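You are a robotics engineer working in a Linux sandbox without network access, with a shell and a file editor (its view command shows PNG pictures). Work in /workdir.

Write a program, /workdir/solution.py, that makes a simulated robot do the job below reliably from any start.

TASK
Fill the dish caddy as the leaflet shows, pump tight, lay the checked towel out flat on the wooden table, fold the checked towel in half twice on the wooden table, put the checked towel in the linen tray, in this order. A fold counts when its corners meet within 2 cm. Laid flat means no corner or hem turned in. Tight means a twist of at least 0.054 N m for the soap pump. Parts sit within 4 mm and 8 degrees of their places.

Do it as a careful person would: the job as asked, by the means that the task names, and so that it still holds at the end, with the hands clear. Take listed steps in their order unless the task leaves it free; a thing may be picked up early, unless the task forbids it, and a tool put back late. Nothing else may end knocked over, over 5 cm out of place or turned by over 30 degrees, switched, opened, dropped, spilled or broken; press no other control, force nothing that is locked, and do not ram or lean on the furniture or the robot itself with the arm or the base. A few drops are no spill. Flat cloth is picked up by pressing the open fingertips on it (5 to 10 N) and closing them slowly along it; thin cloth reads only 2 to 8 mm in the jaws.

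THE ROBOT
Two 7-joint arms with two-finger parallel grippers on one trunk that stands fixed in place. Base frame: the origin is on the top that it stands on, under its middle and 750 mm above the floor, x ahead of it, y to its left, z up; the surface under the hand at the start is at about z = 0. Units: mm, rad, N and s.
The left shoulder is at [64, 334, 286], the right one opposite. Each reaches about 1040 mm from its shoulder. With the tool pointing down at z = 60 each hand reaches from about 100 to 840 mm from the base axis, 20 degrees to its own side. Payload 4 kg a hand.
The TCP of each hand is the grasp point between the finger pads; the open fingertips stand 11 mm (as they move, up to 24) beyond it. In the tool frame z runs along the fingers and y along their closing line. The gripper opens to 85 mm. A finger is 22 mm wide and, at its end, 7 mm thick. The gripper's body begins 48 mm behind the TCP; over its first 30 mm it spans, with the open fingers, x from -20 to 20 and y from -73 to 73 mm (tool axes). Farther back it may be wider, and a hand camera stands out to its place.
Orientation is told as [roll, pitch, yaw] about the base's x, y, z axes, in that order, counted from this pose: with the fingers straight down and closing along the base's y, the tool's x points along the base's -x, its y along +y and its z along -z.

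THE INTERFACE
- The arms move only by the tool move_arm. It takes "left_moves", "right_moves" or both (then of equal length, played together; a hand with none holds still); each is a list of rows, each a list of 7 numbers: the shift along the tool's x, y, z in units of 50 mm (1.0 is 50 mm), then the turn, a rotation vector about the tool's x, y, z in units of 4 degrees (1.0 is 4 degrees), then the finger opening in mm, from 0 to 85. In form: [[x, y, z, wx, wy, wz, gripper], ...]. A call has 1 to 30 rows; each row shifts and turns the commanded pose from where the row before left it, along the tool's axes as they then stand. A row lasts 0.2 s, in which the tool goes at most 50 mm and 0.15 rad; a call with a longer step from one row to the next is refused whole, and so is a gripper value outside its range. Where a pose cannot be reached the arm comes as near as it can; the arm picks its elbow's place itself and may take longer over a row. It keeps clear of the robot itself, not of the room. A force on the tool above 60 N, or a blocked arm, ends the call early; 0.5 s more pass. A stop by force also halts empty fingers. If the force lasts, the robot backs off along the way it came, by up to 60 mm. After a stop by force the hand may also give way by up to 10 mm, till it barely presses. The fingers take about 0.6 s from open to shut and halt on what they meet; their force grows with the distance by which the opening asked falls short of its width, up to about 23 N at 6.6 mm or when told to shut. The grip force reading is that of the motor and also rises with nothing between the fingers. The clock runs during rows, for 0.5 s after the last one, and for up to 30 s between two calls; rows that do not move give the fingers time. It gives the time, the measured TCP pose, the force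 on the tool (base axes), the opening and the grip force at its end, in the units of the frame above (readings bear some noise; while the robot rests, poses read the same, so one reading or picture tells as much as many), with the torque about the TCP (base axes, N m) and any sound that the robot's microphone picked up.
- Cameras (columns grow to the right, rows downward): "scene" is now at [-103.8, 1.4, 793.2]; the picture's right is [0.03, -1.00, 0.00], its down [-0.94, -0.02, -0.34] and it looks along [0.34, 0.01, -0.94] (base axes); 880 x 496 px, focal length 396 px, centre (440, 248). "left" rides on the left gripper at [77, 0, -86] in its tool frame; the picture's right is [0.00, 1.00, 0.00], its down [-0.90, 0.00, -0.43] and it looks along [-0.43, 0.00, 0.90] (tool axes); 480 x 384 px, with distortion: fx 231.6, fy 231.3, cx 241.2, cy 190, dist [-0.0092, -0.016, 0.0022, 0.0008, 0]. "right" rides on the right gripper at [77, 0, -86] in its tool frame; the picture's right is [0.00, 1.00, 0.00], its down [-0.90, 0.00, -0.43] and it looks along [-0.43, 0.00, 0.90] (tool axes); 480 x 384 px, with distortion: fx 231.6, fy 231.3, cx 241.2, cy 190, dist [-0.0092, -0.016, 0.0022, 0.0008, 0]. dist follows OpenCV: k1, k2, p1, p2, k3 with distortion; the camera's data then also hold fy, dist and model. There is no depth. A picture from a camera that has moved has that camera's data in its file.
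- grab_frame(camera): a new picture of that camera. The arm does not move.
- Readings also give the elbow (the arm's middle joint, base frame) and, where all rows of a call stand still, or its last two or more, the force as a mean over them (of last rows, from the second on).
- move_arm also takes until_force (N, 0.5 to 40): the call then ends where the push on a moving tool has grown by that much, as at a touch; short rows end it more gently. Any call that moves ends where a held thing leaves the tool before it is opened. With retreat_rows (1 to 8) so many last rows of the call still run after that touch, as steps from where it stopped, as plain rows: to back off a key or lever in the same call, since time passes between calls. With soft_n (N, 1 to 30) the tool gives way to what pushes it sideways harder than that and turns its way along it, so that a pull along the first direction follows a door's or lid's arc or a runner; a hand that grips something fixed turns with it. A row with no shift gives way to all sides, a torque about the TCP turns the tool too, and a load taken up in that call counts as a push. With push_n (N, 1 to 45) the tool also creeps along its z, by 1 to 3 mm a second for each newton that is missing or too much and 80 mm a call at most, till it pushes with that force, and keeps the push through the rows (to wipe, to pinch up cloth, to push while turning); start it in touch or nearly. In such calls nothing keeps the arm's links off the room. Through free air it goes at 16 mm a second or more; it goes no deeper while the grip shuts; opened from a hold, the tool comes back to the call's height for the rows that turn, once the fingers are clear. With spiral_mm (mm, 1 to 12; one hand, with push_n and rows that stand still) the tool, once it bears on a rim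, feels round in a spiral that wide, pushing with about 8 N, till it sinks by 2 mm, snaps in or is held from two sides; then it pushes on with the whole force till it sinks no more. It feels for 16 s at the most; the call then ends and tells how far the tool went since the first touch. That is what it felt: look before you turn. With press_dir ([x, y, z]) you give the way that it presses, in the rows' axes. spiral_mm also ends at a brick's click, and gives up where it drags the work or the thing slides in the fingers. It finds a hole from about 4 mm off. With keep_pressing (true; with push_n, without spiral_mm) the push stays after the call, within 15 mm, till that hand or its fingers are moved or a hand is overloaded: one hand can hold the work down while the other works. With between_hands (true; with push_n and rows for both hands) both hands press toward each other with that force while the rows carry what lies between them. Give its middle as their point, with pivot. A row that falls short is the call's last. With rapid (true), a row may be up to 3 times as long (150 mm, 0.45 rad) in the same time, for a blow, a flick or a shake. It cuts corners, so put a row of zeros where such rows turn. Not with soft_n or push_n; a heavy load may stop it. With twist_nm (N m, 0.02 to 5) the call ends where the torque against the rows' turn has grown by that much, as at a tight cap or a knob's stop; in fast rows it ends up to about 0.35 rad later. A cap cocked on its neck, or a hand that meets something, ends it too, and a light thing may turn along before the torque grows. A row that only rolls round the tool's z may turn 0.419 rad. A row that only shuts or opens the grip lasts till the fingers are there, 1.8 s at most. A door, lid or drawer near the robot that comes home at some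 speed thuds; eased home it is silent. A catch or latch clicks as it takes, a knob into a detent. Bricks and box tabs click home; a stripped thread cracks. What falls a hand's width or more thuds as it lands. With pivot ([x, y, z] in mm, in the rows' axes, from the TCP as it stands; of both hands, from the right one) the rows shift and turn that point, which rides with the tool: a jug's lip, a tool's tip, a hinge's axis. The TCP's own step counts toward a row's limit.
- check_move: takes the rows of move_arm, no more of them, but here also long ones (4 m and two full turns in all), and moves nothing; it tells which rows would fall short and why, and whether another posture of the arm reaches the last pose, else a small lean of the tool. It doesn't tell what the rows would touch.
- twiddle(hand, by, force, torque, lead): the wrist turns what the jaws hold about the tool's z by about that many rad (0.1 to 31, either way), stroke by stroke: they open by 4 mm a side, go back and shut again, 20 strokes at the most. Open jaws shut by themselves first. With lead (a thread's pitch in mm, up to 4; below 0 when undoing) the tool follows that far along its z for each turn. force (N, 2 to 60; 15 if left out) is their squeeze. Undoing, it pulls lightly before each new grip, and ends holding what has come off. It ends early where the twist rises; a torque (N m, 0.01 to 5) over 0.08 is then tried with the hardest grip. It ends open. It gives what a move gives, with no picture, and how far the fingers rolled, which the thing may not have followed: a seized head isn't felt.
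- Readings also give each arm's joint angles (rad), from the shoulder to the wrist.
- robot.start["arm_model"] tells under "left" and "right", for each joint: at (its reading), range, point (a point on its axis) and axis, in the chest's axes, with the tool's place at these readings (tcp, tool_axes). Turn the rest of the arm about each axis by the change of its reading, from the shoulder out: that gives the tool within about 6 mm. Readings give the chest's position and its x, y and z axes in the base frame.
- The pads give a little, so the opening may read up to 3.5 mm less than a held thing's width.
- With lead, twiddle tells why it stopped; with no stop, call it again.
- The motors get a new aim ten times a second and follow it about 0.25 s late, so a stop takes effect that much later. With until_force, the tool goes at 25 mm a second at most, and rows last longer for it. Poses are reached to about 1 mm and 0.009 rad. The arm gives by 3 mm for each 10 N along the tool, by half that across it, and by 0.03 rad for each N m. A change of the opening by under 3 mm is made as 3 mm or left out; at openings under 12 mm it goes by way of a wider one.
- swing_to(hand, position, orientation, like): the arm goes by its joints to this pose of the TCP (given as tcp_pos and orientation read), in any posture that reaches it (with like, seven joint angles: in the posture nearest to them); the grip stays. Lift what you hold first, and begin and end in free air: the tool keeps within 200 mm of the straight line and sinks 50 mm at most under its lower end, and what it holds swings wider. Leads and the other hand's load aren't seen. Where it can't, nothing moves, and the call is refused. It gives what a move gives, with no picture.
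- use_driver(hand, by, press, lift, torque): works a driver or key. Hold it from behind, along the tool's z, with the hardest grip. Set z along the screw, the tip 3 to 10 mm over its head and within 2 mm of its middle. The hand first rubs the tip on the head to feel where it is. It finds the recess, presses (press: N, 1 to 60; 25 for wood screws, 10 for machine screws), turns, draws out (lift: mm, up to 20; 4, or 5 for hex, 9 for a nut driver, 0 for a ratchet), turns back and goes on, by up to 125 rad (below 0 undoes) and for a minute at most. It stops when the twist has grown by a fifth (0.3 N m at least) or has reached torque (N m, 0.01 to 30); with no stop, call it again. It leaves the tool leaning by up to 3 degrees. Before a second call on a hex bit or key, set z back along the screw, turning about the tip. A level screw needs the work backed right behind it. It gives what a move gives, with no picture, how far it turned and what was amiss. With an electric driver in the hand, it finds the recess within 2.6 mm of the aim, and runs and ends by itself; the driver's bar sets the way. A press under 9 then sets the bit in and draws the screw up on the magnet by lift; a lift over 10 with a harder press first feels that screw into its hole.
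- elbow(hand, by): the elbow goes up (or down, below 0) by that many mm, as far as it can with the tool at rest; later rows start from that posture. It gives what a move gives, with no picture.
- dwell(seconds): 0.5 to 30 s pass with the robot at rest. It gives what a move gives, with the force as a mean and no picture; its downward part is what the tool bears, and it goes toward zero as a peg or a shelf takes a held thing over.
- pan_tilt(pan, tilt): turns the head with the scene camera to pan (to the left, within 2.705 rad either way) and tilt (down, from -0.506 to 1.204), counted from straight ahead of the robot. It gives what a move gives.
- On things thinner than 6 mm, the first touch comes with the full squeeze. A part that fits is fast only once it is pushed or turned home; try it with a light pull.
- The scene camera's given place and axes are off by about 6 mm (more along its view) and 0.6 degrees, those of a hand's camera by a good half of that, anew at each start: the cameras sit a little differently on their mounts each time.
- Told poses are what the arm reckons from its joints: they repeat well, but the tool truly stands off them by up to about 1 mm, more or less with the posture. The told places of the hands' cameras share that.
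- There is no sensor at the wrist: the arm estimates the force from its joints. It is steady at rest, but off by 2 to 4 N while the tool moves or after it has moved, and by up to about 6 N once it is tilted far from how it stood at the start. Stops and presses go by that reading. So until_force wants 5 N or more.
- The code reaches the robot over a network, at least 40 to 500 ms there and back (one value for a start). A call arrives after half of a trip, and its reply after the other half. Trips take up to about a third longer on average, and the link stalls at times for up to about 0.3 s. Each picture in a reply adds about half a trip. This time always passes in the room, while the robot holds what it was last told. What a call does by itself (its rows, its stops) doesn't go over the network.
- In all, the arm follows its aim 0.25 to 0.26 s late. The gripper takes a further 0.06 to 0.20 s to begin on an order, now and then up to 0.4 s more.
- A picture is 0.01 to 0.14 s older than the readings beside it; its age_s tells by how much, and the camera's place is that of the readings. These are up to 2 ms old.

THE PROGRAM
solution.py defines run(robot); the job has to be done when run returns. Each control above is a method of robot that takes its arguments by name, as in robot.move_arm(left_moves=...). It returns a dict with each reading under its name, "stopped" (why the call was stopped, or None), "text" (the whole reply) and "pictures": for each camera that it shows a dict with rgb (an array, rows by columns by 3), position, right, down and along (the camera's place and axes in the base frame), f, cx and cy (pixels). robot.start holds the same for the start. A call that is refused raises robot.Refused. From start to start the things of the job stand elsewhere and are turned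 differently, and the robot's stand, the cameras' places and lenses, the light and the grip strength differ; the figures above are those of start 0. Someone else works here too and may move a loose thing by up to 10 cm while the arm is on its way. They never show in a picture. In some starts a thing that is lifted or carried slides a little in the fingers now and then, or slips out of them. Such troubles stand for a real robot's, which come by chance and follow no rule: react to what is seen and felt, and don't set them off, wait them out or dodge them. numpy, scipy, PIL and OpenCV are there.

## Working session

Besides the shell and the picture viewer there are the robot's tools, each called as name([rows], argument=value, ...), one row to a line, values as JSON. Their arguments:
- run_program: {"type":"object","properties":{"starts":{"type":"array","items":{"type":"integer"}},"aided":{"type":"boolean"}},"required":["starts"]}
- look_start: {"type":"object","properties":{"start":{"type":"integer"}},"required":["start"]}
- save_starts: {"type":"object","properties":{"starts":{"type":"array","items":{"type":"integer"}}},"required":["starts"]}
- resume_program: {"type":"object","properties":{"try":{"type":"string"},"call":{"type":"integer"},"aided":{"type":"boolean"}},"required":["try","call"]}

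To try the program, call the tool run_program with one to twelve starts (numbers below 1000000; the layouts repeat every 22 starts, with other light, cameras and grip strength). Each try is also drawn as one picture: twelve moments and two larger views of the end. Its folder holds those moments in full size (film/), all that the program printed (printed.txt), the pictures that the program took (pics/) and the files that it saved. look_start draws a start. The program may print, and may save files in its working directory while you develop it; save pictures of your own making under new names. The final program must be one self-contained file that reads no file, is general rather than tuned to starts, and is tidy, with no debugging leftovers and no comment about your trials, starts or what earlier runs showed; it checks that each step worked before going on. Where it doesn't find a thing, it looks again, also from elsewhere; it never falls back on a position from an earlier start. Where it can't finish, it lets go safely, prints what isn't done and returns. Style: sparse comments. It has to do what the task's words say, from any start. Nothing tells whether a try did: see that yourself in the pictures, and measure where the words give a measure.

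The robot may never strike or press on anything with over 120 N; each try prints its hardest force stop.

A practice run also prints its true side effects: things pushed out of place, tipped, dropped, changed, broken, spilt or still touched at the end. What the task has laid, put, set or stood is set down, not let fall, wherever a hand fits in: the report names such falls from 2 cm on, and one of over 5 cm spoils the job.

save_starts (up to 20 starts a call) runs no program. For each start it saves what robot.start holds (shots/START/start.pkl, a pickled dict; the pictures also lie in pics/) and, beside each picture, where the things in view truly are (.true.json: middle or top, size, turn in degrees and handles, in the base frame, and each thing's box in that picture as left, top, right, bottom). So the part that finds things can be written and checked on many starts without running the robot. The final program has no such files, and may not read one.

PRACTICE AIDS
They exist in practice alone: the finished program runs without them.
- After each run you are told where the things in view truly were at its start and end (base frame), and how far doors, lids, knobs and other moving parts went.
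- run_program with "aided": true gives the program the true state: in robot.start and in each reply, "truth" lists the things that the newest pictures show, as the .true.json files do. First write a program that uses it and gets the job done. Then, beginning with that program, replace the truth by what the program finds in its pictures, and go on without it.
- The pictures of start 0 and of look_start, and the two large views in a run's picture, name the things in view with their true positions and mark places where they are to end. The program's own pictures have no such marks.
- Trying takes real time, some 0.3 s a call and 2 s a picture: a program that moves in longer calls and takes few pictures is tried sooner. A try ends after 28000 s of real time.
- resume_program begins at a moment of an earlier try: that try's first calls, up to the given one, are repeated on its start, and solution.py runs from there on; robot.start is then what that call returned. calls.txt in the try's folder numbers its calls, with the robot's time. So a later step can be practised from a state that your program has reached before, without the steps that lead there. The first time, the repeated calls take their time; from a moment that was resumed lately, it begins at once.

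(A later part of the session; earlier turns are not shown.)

View /workdir/out/a.png

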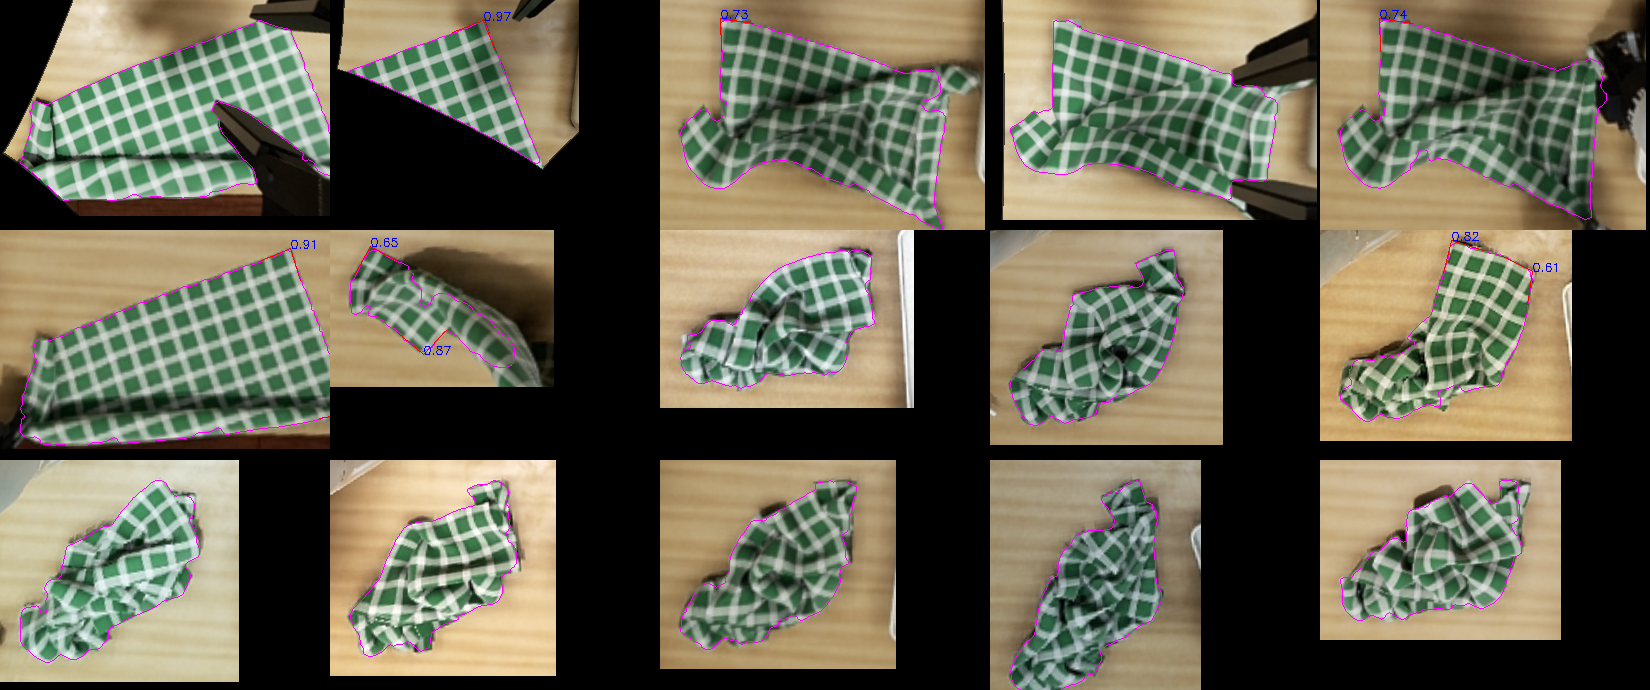

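```bash
cd /workdir; ls . dev runs; cat dev/core.py
```

```text
.:
dev
out
pics
runs
shots
solution.py
start0

dev:
base0.py
cloth.py
core.py
exp_move.py
exp_survey.py
mont.py
sheet.py
t1.py
t2.py
t3.py
t4.py
t5.py
tr.py
util.py

runs:
002_start1
004_start0
005_start0
006_start0
007_start0
008_start0
009_start0
010_start0
010_start9
011_start9
012_start9
013_start9
014_start44
014_start45
014_start46
014_start47
014_start48
014_start49
014_start50
014_start51
014_start52
014_start53
014_start54
014_start55
import math

import cv2
import numpy as np
from scipy import ndimage, optimize
from scipy.spatial.transform import Rotation

UP = np.array([0.0, 0.0, 1.0])
POINTING_DOWN = np.diag([-1.0, 1.0, -1.0])
HANDS = ("left", "right")
OPEN = 85.0
WRIST = 309.0
LENS = np.array([77.0, 0.0, -86.0])


class Failed(Exception):
    """A step did not work."""


class Slipped(Failed):
    """A held thing left the fingers."""


# ---------------------------------------------------------------- geometry

def vec(*a):
    return np.array(a, float)


def norm(v):
    return float(np.linalg.norm(v))


def unit(v):
    return np.asarray(v, float) / max(norm(v), 1e-9)


def rot(v):
    return Rotation.from_rotvec(np.asarray(v, float)).as_matrix()


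def rotvec(R):
    return Rotation.from_matrix(R).as_rotvec()


def rz(a):
    c, s = math.cos(a), math.sin(a)
    return np.array([[c, -s, 0], [s, c, 0], [0, 0, 1.0]])


def heading(v):
    return math.atan2(v[1], v[0])


def flat(a):
    return vec(math.cos(a), math.sin(a), 0)


def wrap(a, period=2 * math.pi):
    return (a + period / 2) % period - period / 2


def at_height(p, z):
    return vec(p[0], p[1], z)


def disc(radius):
    n = 2 * int(round(radius)) + 1
    return cv2.getStructuringElement(cv2.MORPH_ELLIPSE, (n, n))


def down(yaw=0.0, lean=0.0):
    """Tool axes: fingers down, their tips leaning by `lean` toward the heading `yaw`."""
    return rz(yaw) @ rot([0, -lean, 0]) @ POINTING_DOWN


def spin_between(A, B):
    rel = B @ A.T
    return math.atan2(rel[1, 0] - rel[0, 1], rel[0, 0] + rel[1, 1])


def blend(start, goal, fractions, laps=0):
    """Poses on the straight line, with `laps` more turns about the vertical, and the angle turned."""
    (p0, R0), (p1, R1) = start, goal
    spin = spin_between(R0, R1)
    rest = rotvec(rz(-spin) @ R1 @ R0.T)
    spin += laps * 2 * math.pi
    return [(p0 + (p1 - p0) * t, rz(spin * t) @ rot(rest * t) @ R0) for t in fractions], abs(spin) + norm(rest)


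def eased(n):
    t = np.arange(1, n + 1) / n
    return t * t * (3 - 2 * t)


# ---------------------------------------------------------------- the robot

def tip_length(width):
    """How far the fingertips stand beyond the TCP."""
    return 24 - 13 * ((width - 10) / 75) ** 2


def hand_blocks(width):
    """Convex pieces of fingers and palm in the tool frame, as (z, y from, y to, half x) sections."""
    e, g = tip_length(width), width / 2
    finger = [[(e, g, g + 7, 11), (e - 18, g, g + 13, 11), (e - 38, g, g + 15, 11)],
              [(e - 36, g + 1, g + 17, 14), (e - 50, g + 1, g + 23, 17), (e - 62, g + 1, g + 31, 18)],
              [(e - 52, g, g + 20, 19), (-80, 8, 48 + g * 0.6, 19), (-100, 8, 48 + g * 0.4, 19)]]
    blocks = [[(x, s * y, z) for z, a, b, half in part for y in (a, b) for x in (-half, half)]
              for part in finger for s in (-1, 1)]
    blocks.append([(x, y, z) for z, half in ((-48, 20), (-100, 36)) for y in (-32, 32) for x in (-half, half)])
    return [np.array(b, float) for b in blocks]


class Arm:
    """Kinematics of one arm."""

    def __init__(self, model, chest):
        self.zero = np.array(model["at"])
        self.limit = np.array(model["range"])
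        self.point = np.array(model["point"]) + chest
        self.axis = np.array([unit(a) for a in model["axis"]])
        self.tcp = np.array(model["tcp"]) + chest
        self.axes = np.array(model["tool_axes"]).T

    def forward(self, q):
        turns = Rotation.from_rotvec(self.axis * (q - self.zero)[:, None]).as_matrix()
        R, t, points, axes = np.eye(3), np.zeros(3), [], []
        for p, a, T in zip(self.point, self.axis, turns):
            points.append(R @ p + t)
            axes.append(R @ a)
            t = R @ (p - T @ p) + t
            R = R @ T
        return R @ self.tcp + t, R @ self.axes, np.array(points), np.array(axes)

    def follow(self, q, p, R, steps=8):
        """The joint angles nearest to q that reach the pose, and the miss in mm."""
        miss = 1e9
        for _ in range(steps):
            tp, tR, points, axes = self.forward(q)
            err = np.r_[p - tp, 300 * rotvec(R @ tR.T)]
            miss = norm(err)
            if miss < 0.5:
                break
            J = np.vstack([np.cross(axes, tp - points).T, 300 * axes.T])
            step = J.T @ np.linalg.solve(J @ J.T + 100 * np.eye(6), err)
            q = q + step * min(1, 0.5 / max(norm(step), 1e-9))
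        return q, miss

    def margin(self, q):
        return float(np.min(np.minimum(q - self.limit[:, 0], self.limit[:, 1] - q)))

    def solve(self, p, R):
        """The elbow-up posture for a pose and its margin to the joints' ends (below 0: out of reach)."""
        out = heading(p - WRIST * R[:, 2] - self.point[0])
        q = vec(out * np.sign(self.axis[0, 2]), 0.4, 0, 1.6, 0, 1.15, 0)
        _, tR, _, axes = self.forward(q)
        q[6] = spin_between(tR, R) * np.sign(axes[6, 2])
        q, miss = self.follow(q, p, R, 25)
        q = wrap(q)
        return q, min(self.margin(q), q[3] - 0.3) if miss < 2 else -1.0


class View:
    """A picture with its camera."""

    def __init__(self, picture):
        self.tool = None
        self.rgb = np.ascontiguousarray(picture["rgb"])
        self.h, self.w = self.rgb.shape[:2]
        self.pos = np.array(picture["position"], float)
        u, _, vt = np.linalg.svd(np.array([picture[k] for k in ("right", "down", "along")], float).T)
        self.R = u @ vt
        self.f = vec(picture["f"], picture.get("fy", picture["f"]))
        self.c = vec(picture["cx"], picture["cy"]) - 0.5
        self.dist = np.array(picture.get("dist", np.zeros(5)), float)
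        self.told = self.pos, self.R
        self.free = np.ones((self.h, self.w), np.uint8)

    def mount(self, offset):
        """Corrects the camera's place by a shift (mm) and a turn (mrad) in its own axes."""
        pos, R = self.told
        self.pos, self.R = pos + R @ offset[:3], R @ rot(offset[3:] / 1000)

    def mask_hand(self, p, R, width):
        self.tool = p, R
        for block in hand_blocks(width):
            hull = cv2.convexHull(np.clip(self.project(p + block @ R.T), -2000, 2000).astype(np.int32))
            cv2.fillConvexPoly(self.free, hull, 0)
        self.free = cv2.erode(self.free, disc(10))

    def sees(self, P):
        uv = self.project(P)
        u, v = np.rint(uv[..., 0]).astype(int), np.rint(uv[..., 1]).astype(int)
        inside = (u >= 2) & (u < self.w - 2) & (v >= 2) & (v < self.h - 2) & ((P - self.pos) @ self.R[:, 2] > 20)
        return inside & (self.free[np.clip(v, 0, self.h - 1), np.clip(u, 0, self.w - 1)] > 0)

    def distort(self, n):
        k1, k2, p1, p2, k3 = self.dist
        x, y = n[..., 0], n[..., 1]
        r2 = np.minimum(x * x + y * y, 2.2)
        k = 1 + r2 * (k1 + r2 * (k2 + r2 * k3))
        return np.stack([x * k + 2 * p1 * x * y + p2 * (r2 + 2 * x * x),
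                         y * k + 2 * p2 * x * y + p1 * (r2 + 2 * y * y)], -1)

    def project(self, P):
        c = (np.asarray(P, float) - self.pos) @ self.R
        return self.distort(c[..., :2] / np.maximum(c[..., 2:], 1.0)) * self.f + self.c

    def rays(self, uv):
        goal = (np.asarray(uv, float) - self.c) / self.f
        n = goal.copy()
        for _ in range(6):
            n += goal - self.distort(n)
        d = np.concatenate([n, np.ones(n.shape[:-1] + (1,))], -1) @ self.R.T
        return d / np.linalg.norm(d, axis=-1, keepdims=True)

    def on_plane(self, uv, z=0.0):
        d = self.rays(uv)
        return self.pos + d * (z - self.pos[2]) / np.minimum(d[..., 2:], -1e-3)


class Rig:
    """Moves the hands along poses and takes pictures."""

    def __init__(self, robot):
        self.robot = robot
        self.now = robot.start
        chest = np.array(robot.start["chest position"])
        self.arm = {h: Arm(robot.start["arm_model"][h], chest) for h in HANDS}
        self.grip = {h: OPEN if self.width(h) > 20 else 0.0 for h in HANDS}
        self.offset = {camera: np.zeros(6) for camera in HANDS + ("scene",)}

    def pos(self, hand):
        return np.array(self.now[hand + "_tcp_pos"], float)

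    def axes(self, hand):
        return Rotation.from_euler("xyz", self.now[hand + "_orientation"]).as_matrix() @ POINTING_DOWN

    def pose(self, hand):
        return self.pos(hand), self.axes(hand)

    def joints(self, hand):
        return np.array(self.now[hand + "_joint angles"], float)

    def width(self, hand):
        return self.now[hand + "_width"]

    def force(self, hand):
        return np.array(self.now[hand + "_wrist_force"], float)

    def call(self, name, **args):
        try:
            self.now = getattr(self.robot, name)(**args)
        except self.robot.Refused as why:
            raise Failed(f"{name} was refused: {why}")
        stopped = self.now["stopped"]
        if stopped and "left the tool" in stopped:
            raise Slipped(stopped)
        return stopped

    def look(self, camera):
        view = View(self.robot.grab_frame(camera=camera)["pictures"][camera])
        view.mount(self.offset[camera])
        if camera in HANDS:
            view.mask_hand(*self.pose(camera), self.width(camera))
        return view

    def trace(self, paths, grips=None, **options):
        """Sends each hand through its list of poses, one row each. Returns why it stopped, if it did."""
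        rows = {}
        for hand, poses in paths.items():
            p0, R0 = self.pose(hand)
            rows[hand] = []
            for i, (p, R) in enumerate(poses):
                grip = self.grip[hand] if grips is None else grips[i]
                row = *(R0.T @ (p - p0) / 50), *(rotvec(R0.T @ R) / math.radians(4)), grip
                rows[hand].append([float(x) for x in row])
                p0, R0 = p, R
            self.grip[hand] = rows[hand][-1][-1]
        for i in range(0, max(map(len, rows.values())), 30):
            stopped = self.call("move_arm", **{h + "_moves": r[i:i + 30] for h, r in rows.items()}, **options)
            if stopped:
                return stopped
        return None

    def route(self, hand, goal):
        """Which way round the wrist should turn: (margin to the joints' ends, laps, angle)."""
        arm, start, options = self.arm[hand], self.pose(hand), []
        for laps in (0, 1, -1):
            angle = blend(start, goal, [], laps)[1]
            if laps and (angle > 7.5 or options[0][0] >= 0):
                continue
            n = math.ceil(max(angle / 0.4, norm(goal[0] - start[0]) / 70, 1))
            q, worst = self.joints(hand), 0.0
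            for p, R in blend(start, goal, np.arange(1, n + 1) / n, laps)[0]:
                q, miss = arm.follow(q, p, R)
                worst = min(worst, arm.margin(q), 0 if miss < 3 else -1)
            options.append((worst, laps, angle))
        return max(options, key=lambda o: o[0] - 0.01 * o[2])

    def move(self, goals, step=45, ease=False, **options):
        """Straight lines to a pose for one hand or both. A stop that was not asked for is a failure."""
        routes = {h: self.route(h, goal) for h, goal in goals.items()}
        rows = max(max(norm(goals[h][0] - self.pos(h)) / step, r[2] / 0.14) for h, r in routes.items())
        n = max(1, math.ceil(rows * (1.5 if ease else 1)))
        fractions = eased(n) if ease else np.arange(1, n + 1) / n
        stopped = self.trace({h: blend(self.pose(h), goal, fractions, routes[h][1])[0]
                              for h, goal in goals.items()}, **options)
        if options:
            return stopped
        if stopped:
            raise Failed(stopped)
        for hand, (p, R) in goals.items():
            if norm(self.pos(hand) - p) > 12 or norm(rotvec(self.axes(hand).T @ R)) > 0.12:
                raise Failed(f"the {hand} hand fell short of its goal")
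        return None

    def shift(self, hands, by, **options):
        return self.move({h: (self.pos(h) + by, self.axes(h)) for h in hands}, **options)

    def set_grip(self, hands, width):
        self.trace({h: [self.pose(h)] for h in hands}, [width])

    def raise_elbow(self, hand):
        best = self.arm[hand].forward(self.arm[hand].solve(*self.pose(hand))[0])[2][3]
        elbow = np.array(self.now[hand + "_elbow"])
        if norm(elbow - best) > 110 and best[2] > elbow[2] + 10:
            self.call("elbow", hand=hand, by=float(best[2] - elbow[2]))

    def fly(self, goals, height):
        """Up to a safe height, across, and down to the goals."""
        low = {h: (at_height(self.pos(h), height), self.axes(h)) for h in goals if self.pos(h)[2] < height - 5}
        if low:
            self.move(low)
        across = {h: (at_height(p, max(p[2], height)), R) for h, (p, R) in goals.items()}
        for hand, (p, R) in across.items():
            self.raise_elbow(hand)
            if self.route(hand, (p, R))[0] < -0.08:
                self.swing(hand, p, R)
        self.move(across)
        if any(p[2] < height for p, _ in goals.values()):
            self.move(goals)

    def swing(self, hand, p, R):
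        """Changes the arm's posture by its joints, well above the table."""
        high = 330
        if self.pos(hand)[2] < high - 5:
            self.move({hand: (at_height(self.pos(hand), high), self.axes(hand))})
        p = at_height(p, max(p[2], high))
        self.call("swing_to", hand=hand, position=p.tolist(), like=self.arm[hand].solve(p, R)[0].tolist(),
                  orientation=Rotation.from_matrix(R @ POINTING_DOWN).as_euler("xyz").tolist())
```

```bash
cd /workdir; cat dev/cloth.py; cat dev/util.py; cat dev/mont.py; cat dev/exp_survey.py
```

```text
# ---------------------------------------------------------------- seeing the towel

LENGTH, BREADTH, CHECK = 466.0, 300.0, 33.3
DIAGONAL = math.hypot(LENGTH, BREADTH)


def tints(rgb, blur=0.8):
    """Log ratios that don't depend on brightness: green over red, and red over blue."""
    log = np.log(cv2.GaussianBlur(rgb.astype(np.float32), (0, 0), blur) + 8)
    return log[..., 1] - log[..., 0], log[..., 0] - log[..., 2]


def largest(mask):
    n, labels, stats, _ = cv2.connectedComponentsWithStats(mask.astype(np.uint8))
    return labels == 1 + np.argmax(stats[1:, cv2.CC_STAT_AREA]) if n > 1 else mask.astype(bool)


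class Plan:
    """A picture laid onto a level plane: rows run along x, columns along y."""

    def __init__(self, view, low, high, res, z):
        self.low, self.res, self.z = vec(*low[:2]), res, z
        x, y = np.meshgrid(np.arange(low[0], high[0], res), np.arange(low[1], high[1], res), indexing="ij")
        self.points = np.stack([x, y, np.full_like(x, z, float)], -1)
        uv = view.project(self.points).astype(np.float32)
        self.rgb = cv2.remap(view.rgb, uv[..., 0], uv[..., 1], cv2.INTER_LINEAR)
        self.seen = view.sees(self.points)

    def sample(self, image, P):
        index = (np.asarray(P)[..., :2] - self.low) / self.res
        return ndimage.map_coordinates(image.astype(np.float32), np.moveaxis(index, -1, 0), order=1)

    def outline(self, mask):
        contours = cv2.findContours(mask.astype(np.uint8), cv2.RETR_EXTERNAL, cv2.CHAIN_APPROX_NONE)[0]
        c = max(contours, key=len)[:, 0]
        return self.points[c[:, 1], c[:, 0]]


class Corner:
    """A place to pinch: a tip, the way into the cloth and, at a true corner, its two hems."""

    def __init__(self, point, inward, hems=None, score=0.0):
        self.point, self.inward, self.hems, self.score = point, unit(inward), hems, score


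def fit_line(points):
    middle = points.mean(0)
    _, s, vt = np.linalg.svd(points - middle, full_matrices=False)
    return middle, vt[0], s[1] / math.sqrt(len(points))


def crossing(p, d, q, e):
    return p + d * np.linalg.lstsq(np.c_[d, -e], q - p, rcond=None)[0][0]


class Cloth(Plan):
    """The towel as it lies on the table."""

    def __init__(self, view, low, high, res=1.5, z=2.0):
        super().__init__(view, low, high, res, z)
        self.green, warm = tints(self.rgb)
        green = cv2.morphologyEx(((self.green > 0.3) & self.seen).astype(np.uint8), cv2.MORPH_OPEN, disc(1))
        body = largest(cv2.morphologyEx(green, cv2.MORPH_CLOSE, disc(14 / res)))
        if body.sum() * res ** 2 < 1500:
            raise Failed("the towel is not in sight")
        away = ndimage.distance_transform_edt(~body) * res
        white = np.percentile(warm[body & self.seen], 90)
        wood = warm[(away > 14) & (away < 60) & self.seen & (warm > white + 0.15)]
        limit = white + 0.45 * ((np.median(wood) if wood.size else white + 0.6) - white)
        mask = (((warm < limit) | (green > 0)) & (away < 15) & self.seen).astype(np.uint8)
        mask = cv2.morphologyEx(cv2.morphologyEx(mask, cv2.MORPH_CLOSE, disc(2)), cv2.MORPH_OPEN, disc(2))
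        self.mask = ndimage.binary_fill_holes(largest(mask))
        self.area = self.mask.sum() * res ** 2
        self.edge = self.outline(self.mask)
        self.centre = self.points[self.mask].mean(0)
        self.corners = self.find_corners()

    def weave(self, point, a, b, size=62):
        """How well the checks run along a and b, undisturbed, in the square at point (0 to 1)."""
        t = np.arange(4, size, 2.0)
        P = point + t[:, None, None] * a + t[None, :, None] * b
        if self.sample(self.seen, P).mean() < 0.9:
            return 0.0
        patch = self.sample(self.green, P)
        patch = (patch - patch.mean()) / (np.linalg.norm(patch - patch.mean()) + 1e-6)
        period, phase = (g.reshape(-1, 1) for g in np.meshgrid(CHECK * vec(0.9, 1, 1.1, 1.2), np.arange(0, 1, 0.05)))
        stripes = np.clip((np.abs((t / period - phase) % 1 - 0.5) - 0.15) * 8 + 0.5, 0, 1)
        along_a, along_b = (stripes[np.argmax(stripes @ (m - m.mean()) / stripes.std(1))]
                            for m in (patch.mean(1), patch.mean(0)))
        model = np.outer(along_a, along_b)
        return float(np.sum(patch * model) / (np.linalg.norm(model - model.mean()) + 1e-6))

    def tips(self, span=30):
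        """Indices of the outline's sharpest outward points."""
        k = int(span / self.res / 1.15)
        chord = (np.roll(self.edge, k, 0) + np.roll(self.edge, -k, 0)) / 2
        sharp = np.linalg.norm(chord - self.edge, axis=1) * (self.sample(self.mask, chord) > 0.5)
        peaks = (sharp == ndimage.maximum_filter1d(sharp, 2 * k, mode="wrap")) & (sharp > 0.35 * span)
        return np.flatnonzero(peaks)

    def find_corners(self):
        """The towel's own corners that lie flat and free: square, straight and true to the weave."""
        found, steps = [], np.arange(1, int(70 / self.res))
        clear = cv2.erode(self.seen.astype(np.uint8), disc(3), borderValue=0)
        for i in self.tips():
            tip, lines = self.edge[i], []
            for way in (1, -1):
                side = self.edge[(i + way * steps) % len(self.edge)]
                r = np.linalg.norm(side - tip, axis=1)
                side = side[(r > 7) & (r < 52)]
                if len(side) > 12 and r.max() > 48 and self.sample(clear, side).mean() > 0.9:
                    middle, d, rms = fit_line(side)
                    lines.append((middle, d * np.sign(d @ (middle - tip)), rms))
            if len(lines) < 2:
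                continue
            (p, a, rms_a), (q, b, rms_b) = lines
            point = crossing(p, a, q, b)
            if max(rms_a, rms_b) < 2.2 and abs(a @ b) < 0.34 and norm(point - tip) < 9:
                score = self.weave(point, a, b)
                if score > 0.6 and all(norm(point - c.point) > 20 for c in found):
                    found.append(Corner(point, a + b, (a, b), score))
        return found

    def extremity(self, way, near=None):
        """The outline's farthest point along a direction, as a place to pinch."""
        edge = self.edge if near is None else self.edge[np.linalg.norm(self.edge - near, axis=1) < 90]
        if not len(edge):
            raise Failed("the towel is not where it was")
        point = edge[np.argmax(edge @ way)]
        around = self.points[self.mask & (np.linalg.norm(self.points - point, axis=-1) < 45)]
        return Corner(point, around.mean(0) - point)

    def corner_near(self, point, reach):
        near = [c for c in self.corners if norm(c.point - point) < reach]
        return min(near, key=lambda c: norm(c.point - point), default=None)

    def long_hems(self):
        """Pairs of corners (left one first) with a long hem stretched between them."""
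        pairs = []
        for a in self.corners:
            for b in self.corners:
                d = a.point - b.point
                if d[1] > 0 and -70 < norm(d) - LENGTH < 25 and \
                        max(h @ unit(d) for h in b.hems) > 0.9 and max(-h @ unit(d) for h in a.hems) > 0.9:
                    pairs.append((a, b))
        return pairs

    def dent(self, ring):
        """How far the outline strays from the polygon through these points, in mm."""
        polygon = np.array(ring, np.float32)[:, :2].copy()
        off = [cv2.pointPolygonTest(polygon, (float(p[0]), float(p[1])), True) for p in self.edge[::2]]
        return float(np.percentile(np.abs(off), 98))
import sys,pickle,json,glob,os; sys.path.insert(0,'/workdir/dev')
import numpy as np, cv2
def pic(path):
    d=json.load(open(path[:-4]+'.json')); d['rgb']=cv2.imread(path)[:,:,::-1].copy(); return d
def save(name,im): cv2.imwrite('/workdir/out/'+name+'.png',np.ascontiguousarray(im[:,:,::-1]) if im.ndim==3 else im)
def grid(ims,cols):
    H=max(i.shape[0] for i in ims);W=max(i.shape[1] for i in ims)
    ims=[np.pad(i,((0,H-i.shape[0]),(0,W-i.shape[1]),(0,0))) for i in ims]
    while len(ims)%cols: ims.append(ims[0]*0)
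    return np.vstack([np.hstack(ims[i:i+cols]) for i in range(0,len(ims),cols)])
import cv2,glob,sys,os,numpy as np
# usage: mont.py run pattern first last [cols] [scale]
d=sorted(glob.glob('runs/*'))[-1] if sys.argv[1]=='last' else glob.glob(f'runs/{sys.argv[1]}*')[0]
f=sorted(glob.glob(d+'/'+sys.argv[2]))
a,b=int(sys.argv[3]),int(sys.argv[4]); f=f[a:b] if b else f[a:]
cols=int(sys.argv[5]) if len(sys.argv)>5 else 3; sc=float(sys.argv[6]) if len(sys.argv)>6 else 1
ims=[]
for x in f:
    im=cv2.imread(x)
    if im.shape[:2]==(496,880): im=im[20:404,280:760]
    elif im.shape[:2]==(384,480) and ('left' in x or 'right' in x): im=im[::-1,::-1]
    im=cv2.resize(np.ascontiguousarray(im),None,fx=sc,fy=sc,interpolation=cv2.INTER_AREA if sc<1 else cv2.INTER_CUBIC)
    cv2.putText(im,os.path.basename(x)[:-4],(4,14),0,.45,(0,255,255),1); ims.append(im)
H=max(i.shape[0] for i in ims);W=max(i.shape[1] for i in ims)
ims=[np.pad(i,((0,H-i.shape[0]),(0,W-i.shape[1]),(0,0))) for i in ims]
while len(ims)%cols: ims.append(ims[0]*0)
cv2.imwrite('out/a.png',np.vstack([np.hstack(ims[i:i+cols]) for i in range(0,len(ims),cols)]))
print(d,len(f))
def eye(target,yaw,dist,slant):
    """Tool pose that shows target in the clear part of the picture, seen at `slant` from the vertical."""
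    R=down(yaw,slant-0.18)
    return target-dist*(flat(yaw)*math.sin(slant)-UP*math.cos(slant))-R@LENS,R
def run(robot):
    import json
    rig=Rig(robot); h='right'; log=[]
    def snap(cam):
        r=robot.grab_frame(camera=cam); log.append(dict(cam=cam,truth=r['truth'],pos=rig.pos(h).tolist(),R=rig.axes(h).tolist(),w=rig.width(h)))
    y=[t for t in robot.start['truth'] if t['name']=='caddy board'][0]['centre'][1]
    rig.fly({'left':(vec(380,300,300),down(-1.57)),h:(vec(450,-250,330),down(1.57))},300)
    snap('scene')
    for t,yaw,d,sl in (((420,y,30),.6,360,.15),((430,y+30,30),1.57,330,-.2),((420,y,30),2.3,330,0.1),((440,y,30),3.14,300,.2),((340,y,30),3.14,300,.1),((420,y,30),4.0,330,.15),((420,y,30),4.71,330,.3),
                       ((262,y,30),4.3,230,.2),((262,y,30),3.14,210,.1),((262,y,30),1.9,230,.1),((270,y,30),0.3,220,.0)):
        p,R=eye(vec(*t),yaw,d,sl)
        try:
            rig.fly({h:(p,R)},150); snap(h)
        except Failed as e: print(t,yaw,e,rig.arm[h].solve(p,R))
    json.dump(log,open('log.json','w'))
```

```bash
cd /workdir; cat dev/exp_move.py; cat dev/tr.py; cat dev/t5.py; ls runs/014_start44 runs/014_start44/pics; python3 -c "
import json
l=json.load(open('runs/014_start44/log.json'))
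for t in l[3]['truth']: print(t)
"
```

```text
def rows_for(p0,R0,poses,grips):
    out=[]
    for (p,R),g in zip(poses,grips):
        out.append([*map(float,R0.T@(p-p0)/50),*map(float,rotvec(R0.T@R)/math.radians(4)),float(g)])
        p0,R0=p,R
    return out
def line(p0,R0,p,R,n,extra=0):
    rel=R@R0.T
    spin=math.atan2(rel[1,0]-rel[0,1],rel[0,0]+rel[1,1])
    rest=rotvec(rz(-spin)@rel)
    spin+=extra*2*math.pi
    return [(p0+(p-p0)*t,rz(spin*t)@rot(rest*t)@R0) for t in np.arange(1,n+1)/n],abs(spin)+norm(rest)
def route(rig,h,p,R):
    best=None
    for extra in (0,1,-1):
        poses,ang=line(rig.pos(h),rig.axes(h),p,R,1,extra)
        if ang>6.6: continue
        n=max(1,math.ceil(max(ang/.4,norm(p-rig.pos(h))/80)))
        q=rig.joints(h); worst=9
        for a,b in line(rig.pos(h),rig.axes(h),p,R,n,extra)[0]:
            q,miss=rig.arm[h].follow(q,a,b); worst=min(worst,rig.arm[h].margin(q))
        sc=min(worst,0.0)-0.001*ang
        if best is None or sc>best[0]: best=(sc,extra,ang)
    return best
def go(rig,goals,step=40,turn=.14,start=None,**kw):
    n=1; ex={}
    for h,(p,R) in goals.items():
        sc,ex[h],ang=route(rig,h,p,R)
        if sc<-0.02: print('tight',h,p,sc)
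        n=max(n,math.ceil(max(norm(p-rig.pos(h))/step,ang/turn)))
    rows={}
    for h,(p,R) in goals.items():
        p0,R0=start or (rig.pos(h),rig.axes(h))
        rows[h]=rows_for(p0,R0,line(p0,R0,p,R,n,ex[h])[0],[rig.grip[h]]*n)
    for i in range(0,n,30):
        s=rig.call('move_arm',**{h+'_moves':r[i:i+30] for h,r in rows.items()},**kw)
        if s: print('stopped',s); return s
def sh(rig,h,tag=''):
    r=rig.now
    print(tag,h[0],r['t'],r[h+'_tcp_pos'],'Fz',r[h+'_wrist_force'][2],'w',r[h+'_width'],r[h+'_grip_force'],(r['stopped'] or '')[:70],*[l for l in r['text'].split('\n') if 'reach' in l or 'sound' in l or 'heard' in l])
def towel(rig,cam='scene'):
    r=rig.robot.grab_frame(camera=cam)
    for t in r.get('truth',[]):
        if t['name']=='checked towel':
            c=np.array(t['own_corners']);print('towel',c.astype(int).tolist(),t['lies_open'],t['top_z'],np.linalg.norm(c-np.roll(c,1,0),axis=1).round()); return t
def pinch(rig,hs,w=50,push=7,rate=5):
    rig.call('move_arm',**{h+'_moves':[[0,0,0,0,0,0,float(g)] for g in [w,w,*np.arange(w-rate,0,-rate),0,0,0]] for h in hs},push_n=push)
    for h in hs: rig.grip[h]=0; sh(rig,h,'pinch')
def path(rig,paths,grips=None,**kw):
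    n=len(next(iter(paths.values())))
    rows={h:rows_for(rig.pos(h),rig.axes(h),ps,grips or [rig.grip[h]]*n) for h,ps in paths.items()}
    for i in range(0,n,30):
        s=rig.call('move_arm',**{h+'_moves':r[i:i+30] for h,r in rows.items()},**kw)
        if s: print('stopped',s); return s
def truth(rig,name,cam='scene'):
    r=rig.robot.grab_frame(camera=cam)
    return [t for t in r['truth'] if t['name']==name][0]
def setgrip(rig,hs,g):
    for h in hs: rig.grip[h]=g
    rig.call('move_arm',**{h+'_moves':[[0,0,0,0,0,0,float(g)]] for h in hs})
def pinch_at(rig,goals,w=50,look=True,push=8,n=10,z=30,lift=True):
    for h in goals: rig.grip[h]=w
    go(rig,{h:(at_height(p,110),R) for h,(p,R) in goals.items()})
    if look:
        for h in goals: towel(rig,h)
    go(rig,{h:(at_height(p,z),R) for h,(p,R) in goals.items()})
    rig.call('move_arm',**{h+'_moves':[[0,0,0,0,0,0,float(w)]]*4 for h in goals},push_n=push)
    for h in goals: sh(rig,h,'press')
    rig.call('move_arm',**{h+'_moves':[[0.001*(-1)**i,0,0,0,0,0,float(g)] for i,g in enumerate([w,*np.linspace(w,0,n+1)[1:],0,0])] for h in goals},push_n=push)
    for h in goals: rig.grip[h]=0; sh(rig,h,'pinch')
    if lift:
      go(rig,{h:(at_height(p,50),R) for h,(p,R) in goals.items()},step=15)
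      for h in goals: sh(rig,h,'up'); rig.look(h)
import json
for n in ['drip cup','palm brush','dish sponge','soap flask','soap pump','checked towel']:
  print(n)
  for s in range(22):
    th={}
    for ss in (s,s+22):
      if ss<40:
        for c in ('scene','left','right'):
          for t in json.load(open(f'shots/{ss}/pics/000_{c}.true.json'))['things']: th.setdefault(t['name'],t)
    t=th.get(n)
    if not t: print(s,None); continue
    if 'towel' in n: print(s,t['centre'],t['top_z'],t['lies_open'],[[int(x) for x in c] for c in t['own_corners']])
    else: print(s,[int(x) for x in t['centre']],t['size'] if s==0 else '',t['yaw'],t['tilt'],t['foot_top_z'])
names=set()
for ss in range(40):
  for c in ('scene','left','right'):
    for t in json.load(open(f'shots/{ss}/pics/000_{c}.true.json'))['things']: names.add((t['name'],str(t.get('size'))))
print(sorted(names))
from util import *
exec(open('dev/core.py').read()+open('dev/cloth.py').read())
def draw(c,crop=True):
    im=c.rgb.copy(); im[~c.seen]//=3
    px=lambda p:tuple(int(x) for x in ((p[:2]-c.low)/c.res)[::-1])
    for p in c.edge: im[px(p)[::-1]]=(255,0,255)
    for k in c.corners:
        for h in k.hems: cv2.line(im,px(k.point),px(k.point+50*h),(255,0,0),1)
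        cv2.putText(im,'%.2f'%k.score,px(k.point),0,.4,(0,0,255),1)
    if crop:
        r,cc=np.nonzero(c.mask); im=im[max(r.min()-20,0):r.max()+20,max(cc.min()-20,0):cc.max()+40]
    return im
if __name__=='__main__':
  ims=[]
  for f in ['runs/013_start9/pics/'+x for x in ('053_right','055_right','078_scene','079_right','073_scene')]+['runs/012_start9/pics/047_scene','runs/012_start9/pics/031_scene']+[f'shots/{s}/pics/000_scene' for s in (1,3,4,5,7,9,12,20)]:
    c=Cloth(View(pic(f+'.png')),(90,-450),(600,230)); ims.append(draw(c)[:230,:330]); print(f[-14:],[(k.point.round()[:2],round(k.score,2)) for k in c.corners])
  save('a',grid(ims,5))
runs/014_start44:
calls.txt
film
film.png
log.json
pics
printed.txt
solution.py

runs/014_start44/pics:
000_left.json
000_left.png
000_right.json
000_right.png
000_scene.json
000_scene.png
005_scene.json
005_scene.png
007_right.json
007_right.png
010_right.json
010_right.png
012_right.json
012_right.png
015_right.json
015_right.png
017_right.json
017_right.png
019_right.json
019_right.png
022_right.json
022_right.png
024_right.json
024_right.png
028_right.json
028_right.png
030_right.json
030_right.png
033_right.json
033_right.png
{'name': 'drip cup', 'centre': [484.0, -642.0, 23.0], 'size': [55.0, 55.0, 30.0], 'yaw': -109.0, 'tilt': 0, 'foot_top_z': [8.0, 38.0]}
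{'name': 'palm brush', 'centre': [516.0, -540.0, 41.0], 'size': [44.0, 44.0, 66.0], 'yaw': -167.0, 'tilt': 0, 'foot_top_z': [8.0, 74.0]}
{'name': 'dish sponge', 'centre': [353.0, -680.0, 32.0], 'size': [28.0, 64.0, 52.0], 'yaw': -57.0, 'tilt': 14, 'foot_top_z': [0.0, 65.0]}
{'name': 'soap flask', 'centre': [346.0, -587.0, 57.0], 'size': [46.0, 46.0, 97.0], 'yaw': 87.0, 'tilt': 0, 'foot_top_z': [8.0, 105.0]}
{'name': 'soap pump', 'centre': [433.0, -488.0, 20.0], 'size': [30.0, 47.0, 104.0], 'yaw': -148.0, 'tilt': 90, 'foot_top_z': [0.0, 41.0]}
{'name': 'checked towel', 'centre': [363.0, -236.0, 21.0], 'corners': [[493.0, -275.0, 1.0], [313.0, -131.0, 1.0], [199.0, -162.0, 8.0], [454.0, -338.0, 5.0]], 'top_z': 67.0, 'own_corners': [[432.0, -297.0, 1.0], [440.0, -201.0, 21.0], [220.0, -204.0, 1.0], [291.0, -288.0, 1.0]], 'lies_open': 0.2}
{'name': 'wooden table', 'top': [165.0, -230.0, 0.0], 'size': [1380.0, 800.0], 'yaw': -90.0}
{'name': 'towel tray', 'top': [382.0, 102.0, 4.0], 'size': [222.0, 302.0], 'yaw': 89.0}
{'name': 'caddy board', 'centre': [365.0, -560.0, 35.0], 'size': [220.0, 320.0, 70.0], 'yaw': 90.0, 'tilt': 0, 'foot_top_z': [0.0, 70.0]}
{'name': 'dish caddy', 'centre': [260.0, -560.0, 22.0], 'size': [198.0, 78.0, 28.0], 'yaw': 90.0, 'tilt': 0, 'foot_top_z': [8.0, 36.0]}
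{'name': 'linen tray', 'centre': [382.0, 102.0, 14.0], 'size': [230.0, 310.0, 28.0], 'yaw': 89.0, 'tilt': 0, 'foot_top_z': [0.0, 28.0]}
{'name': 'caddy leaflet', 'centre': [36.0, -664.0, 133.0], 'size': [420.0, 193.0, 265.0], 'yaw': 89.0, 'tilt': 0, 'foot_top_z': [0.0, 265.0]}
```

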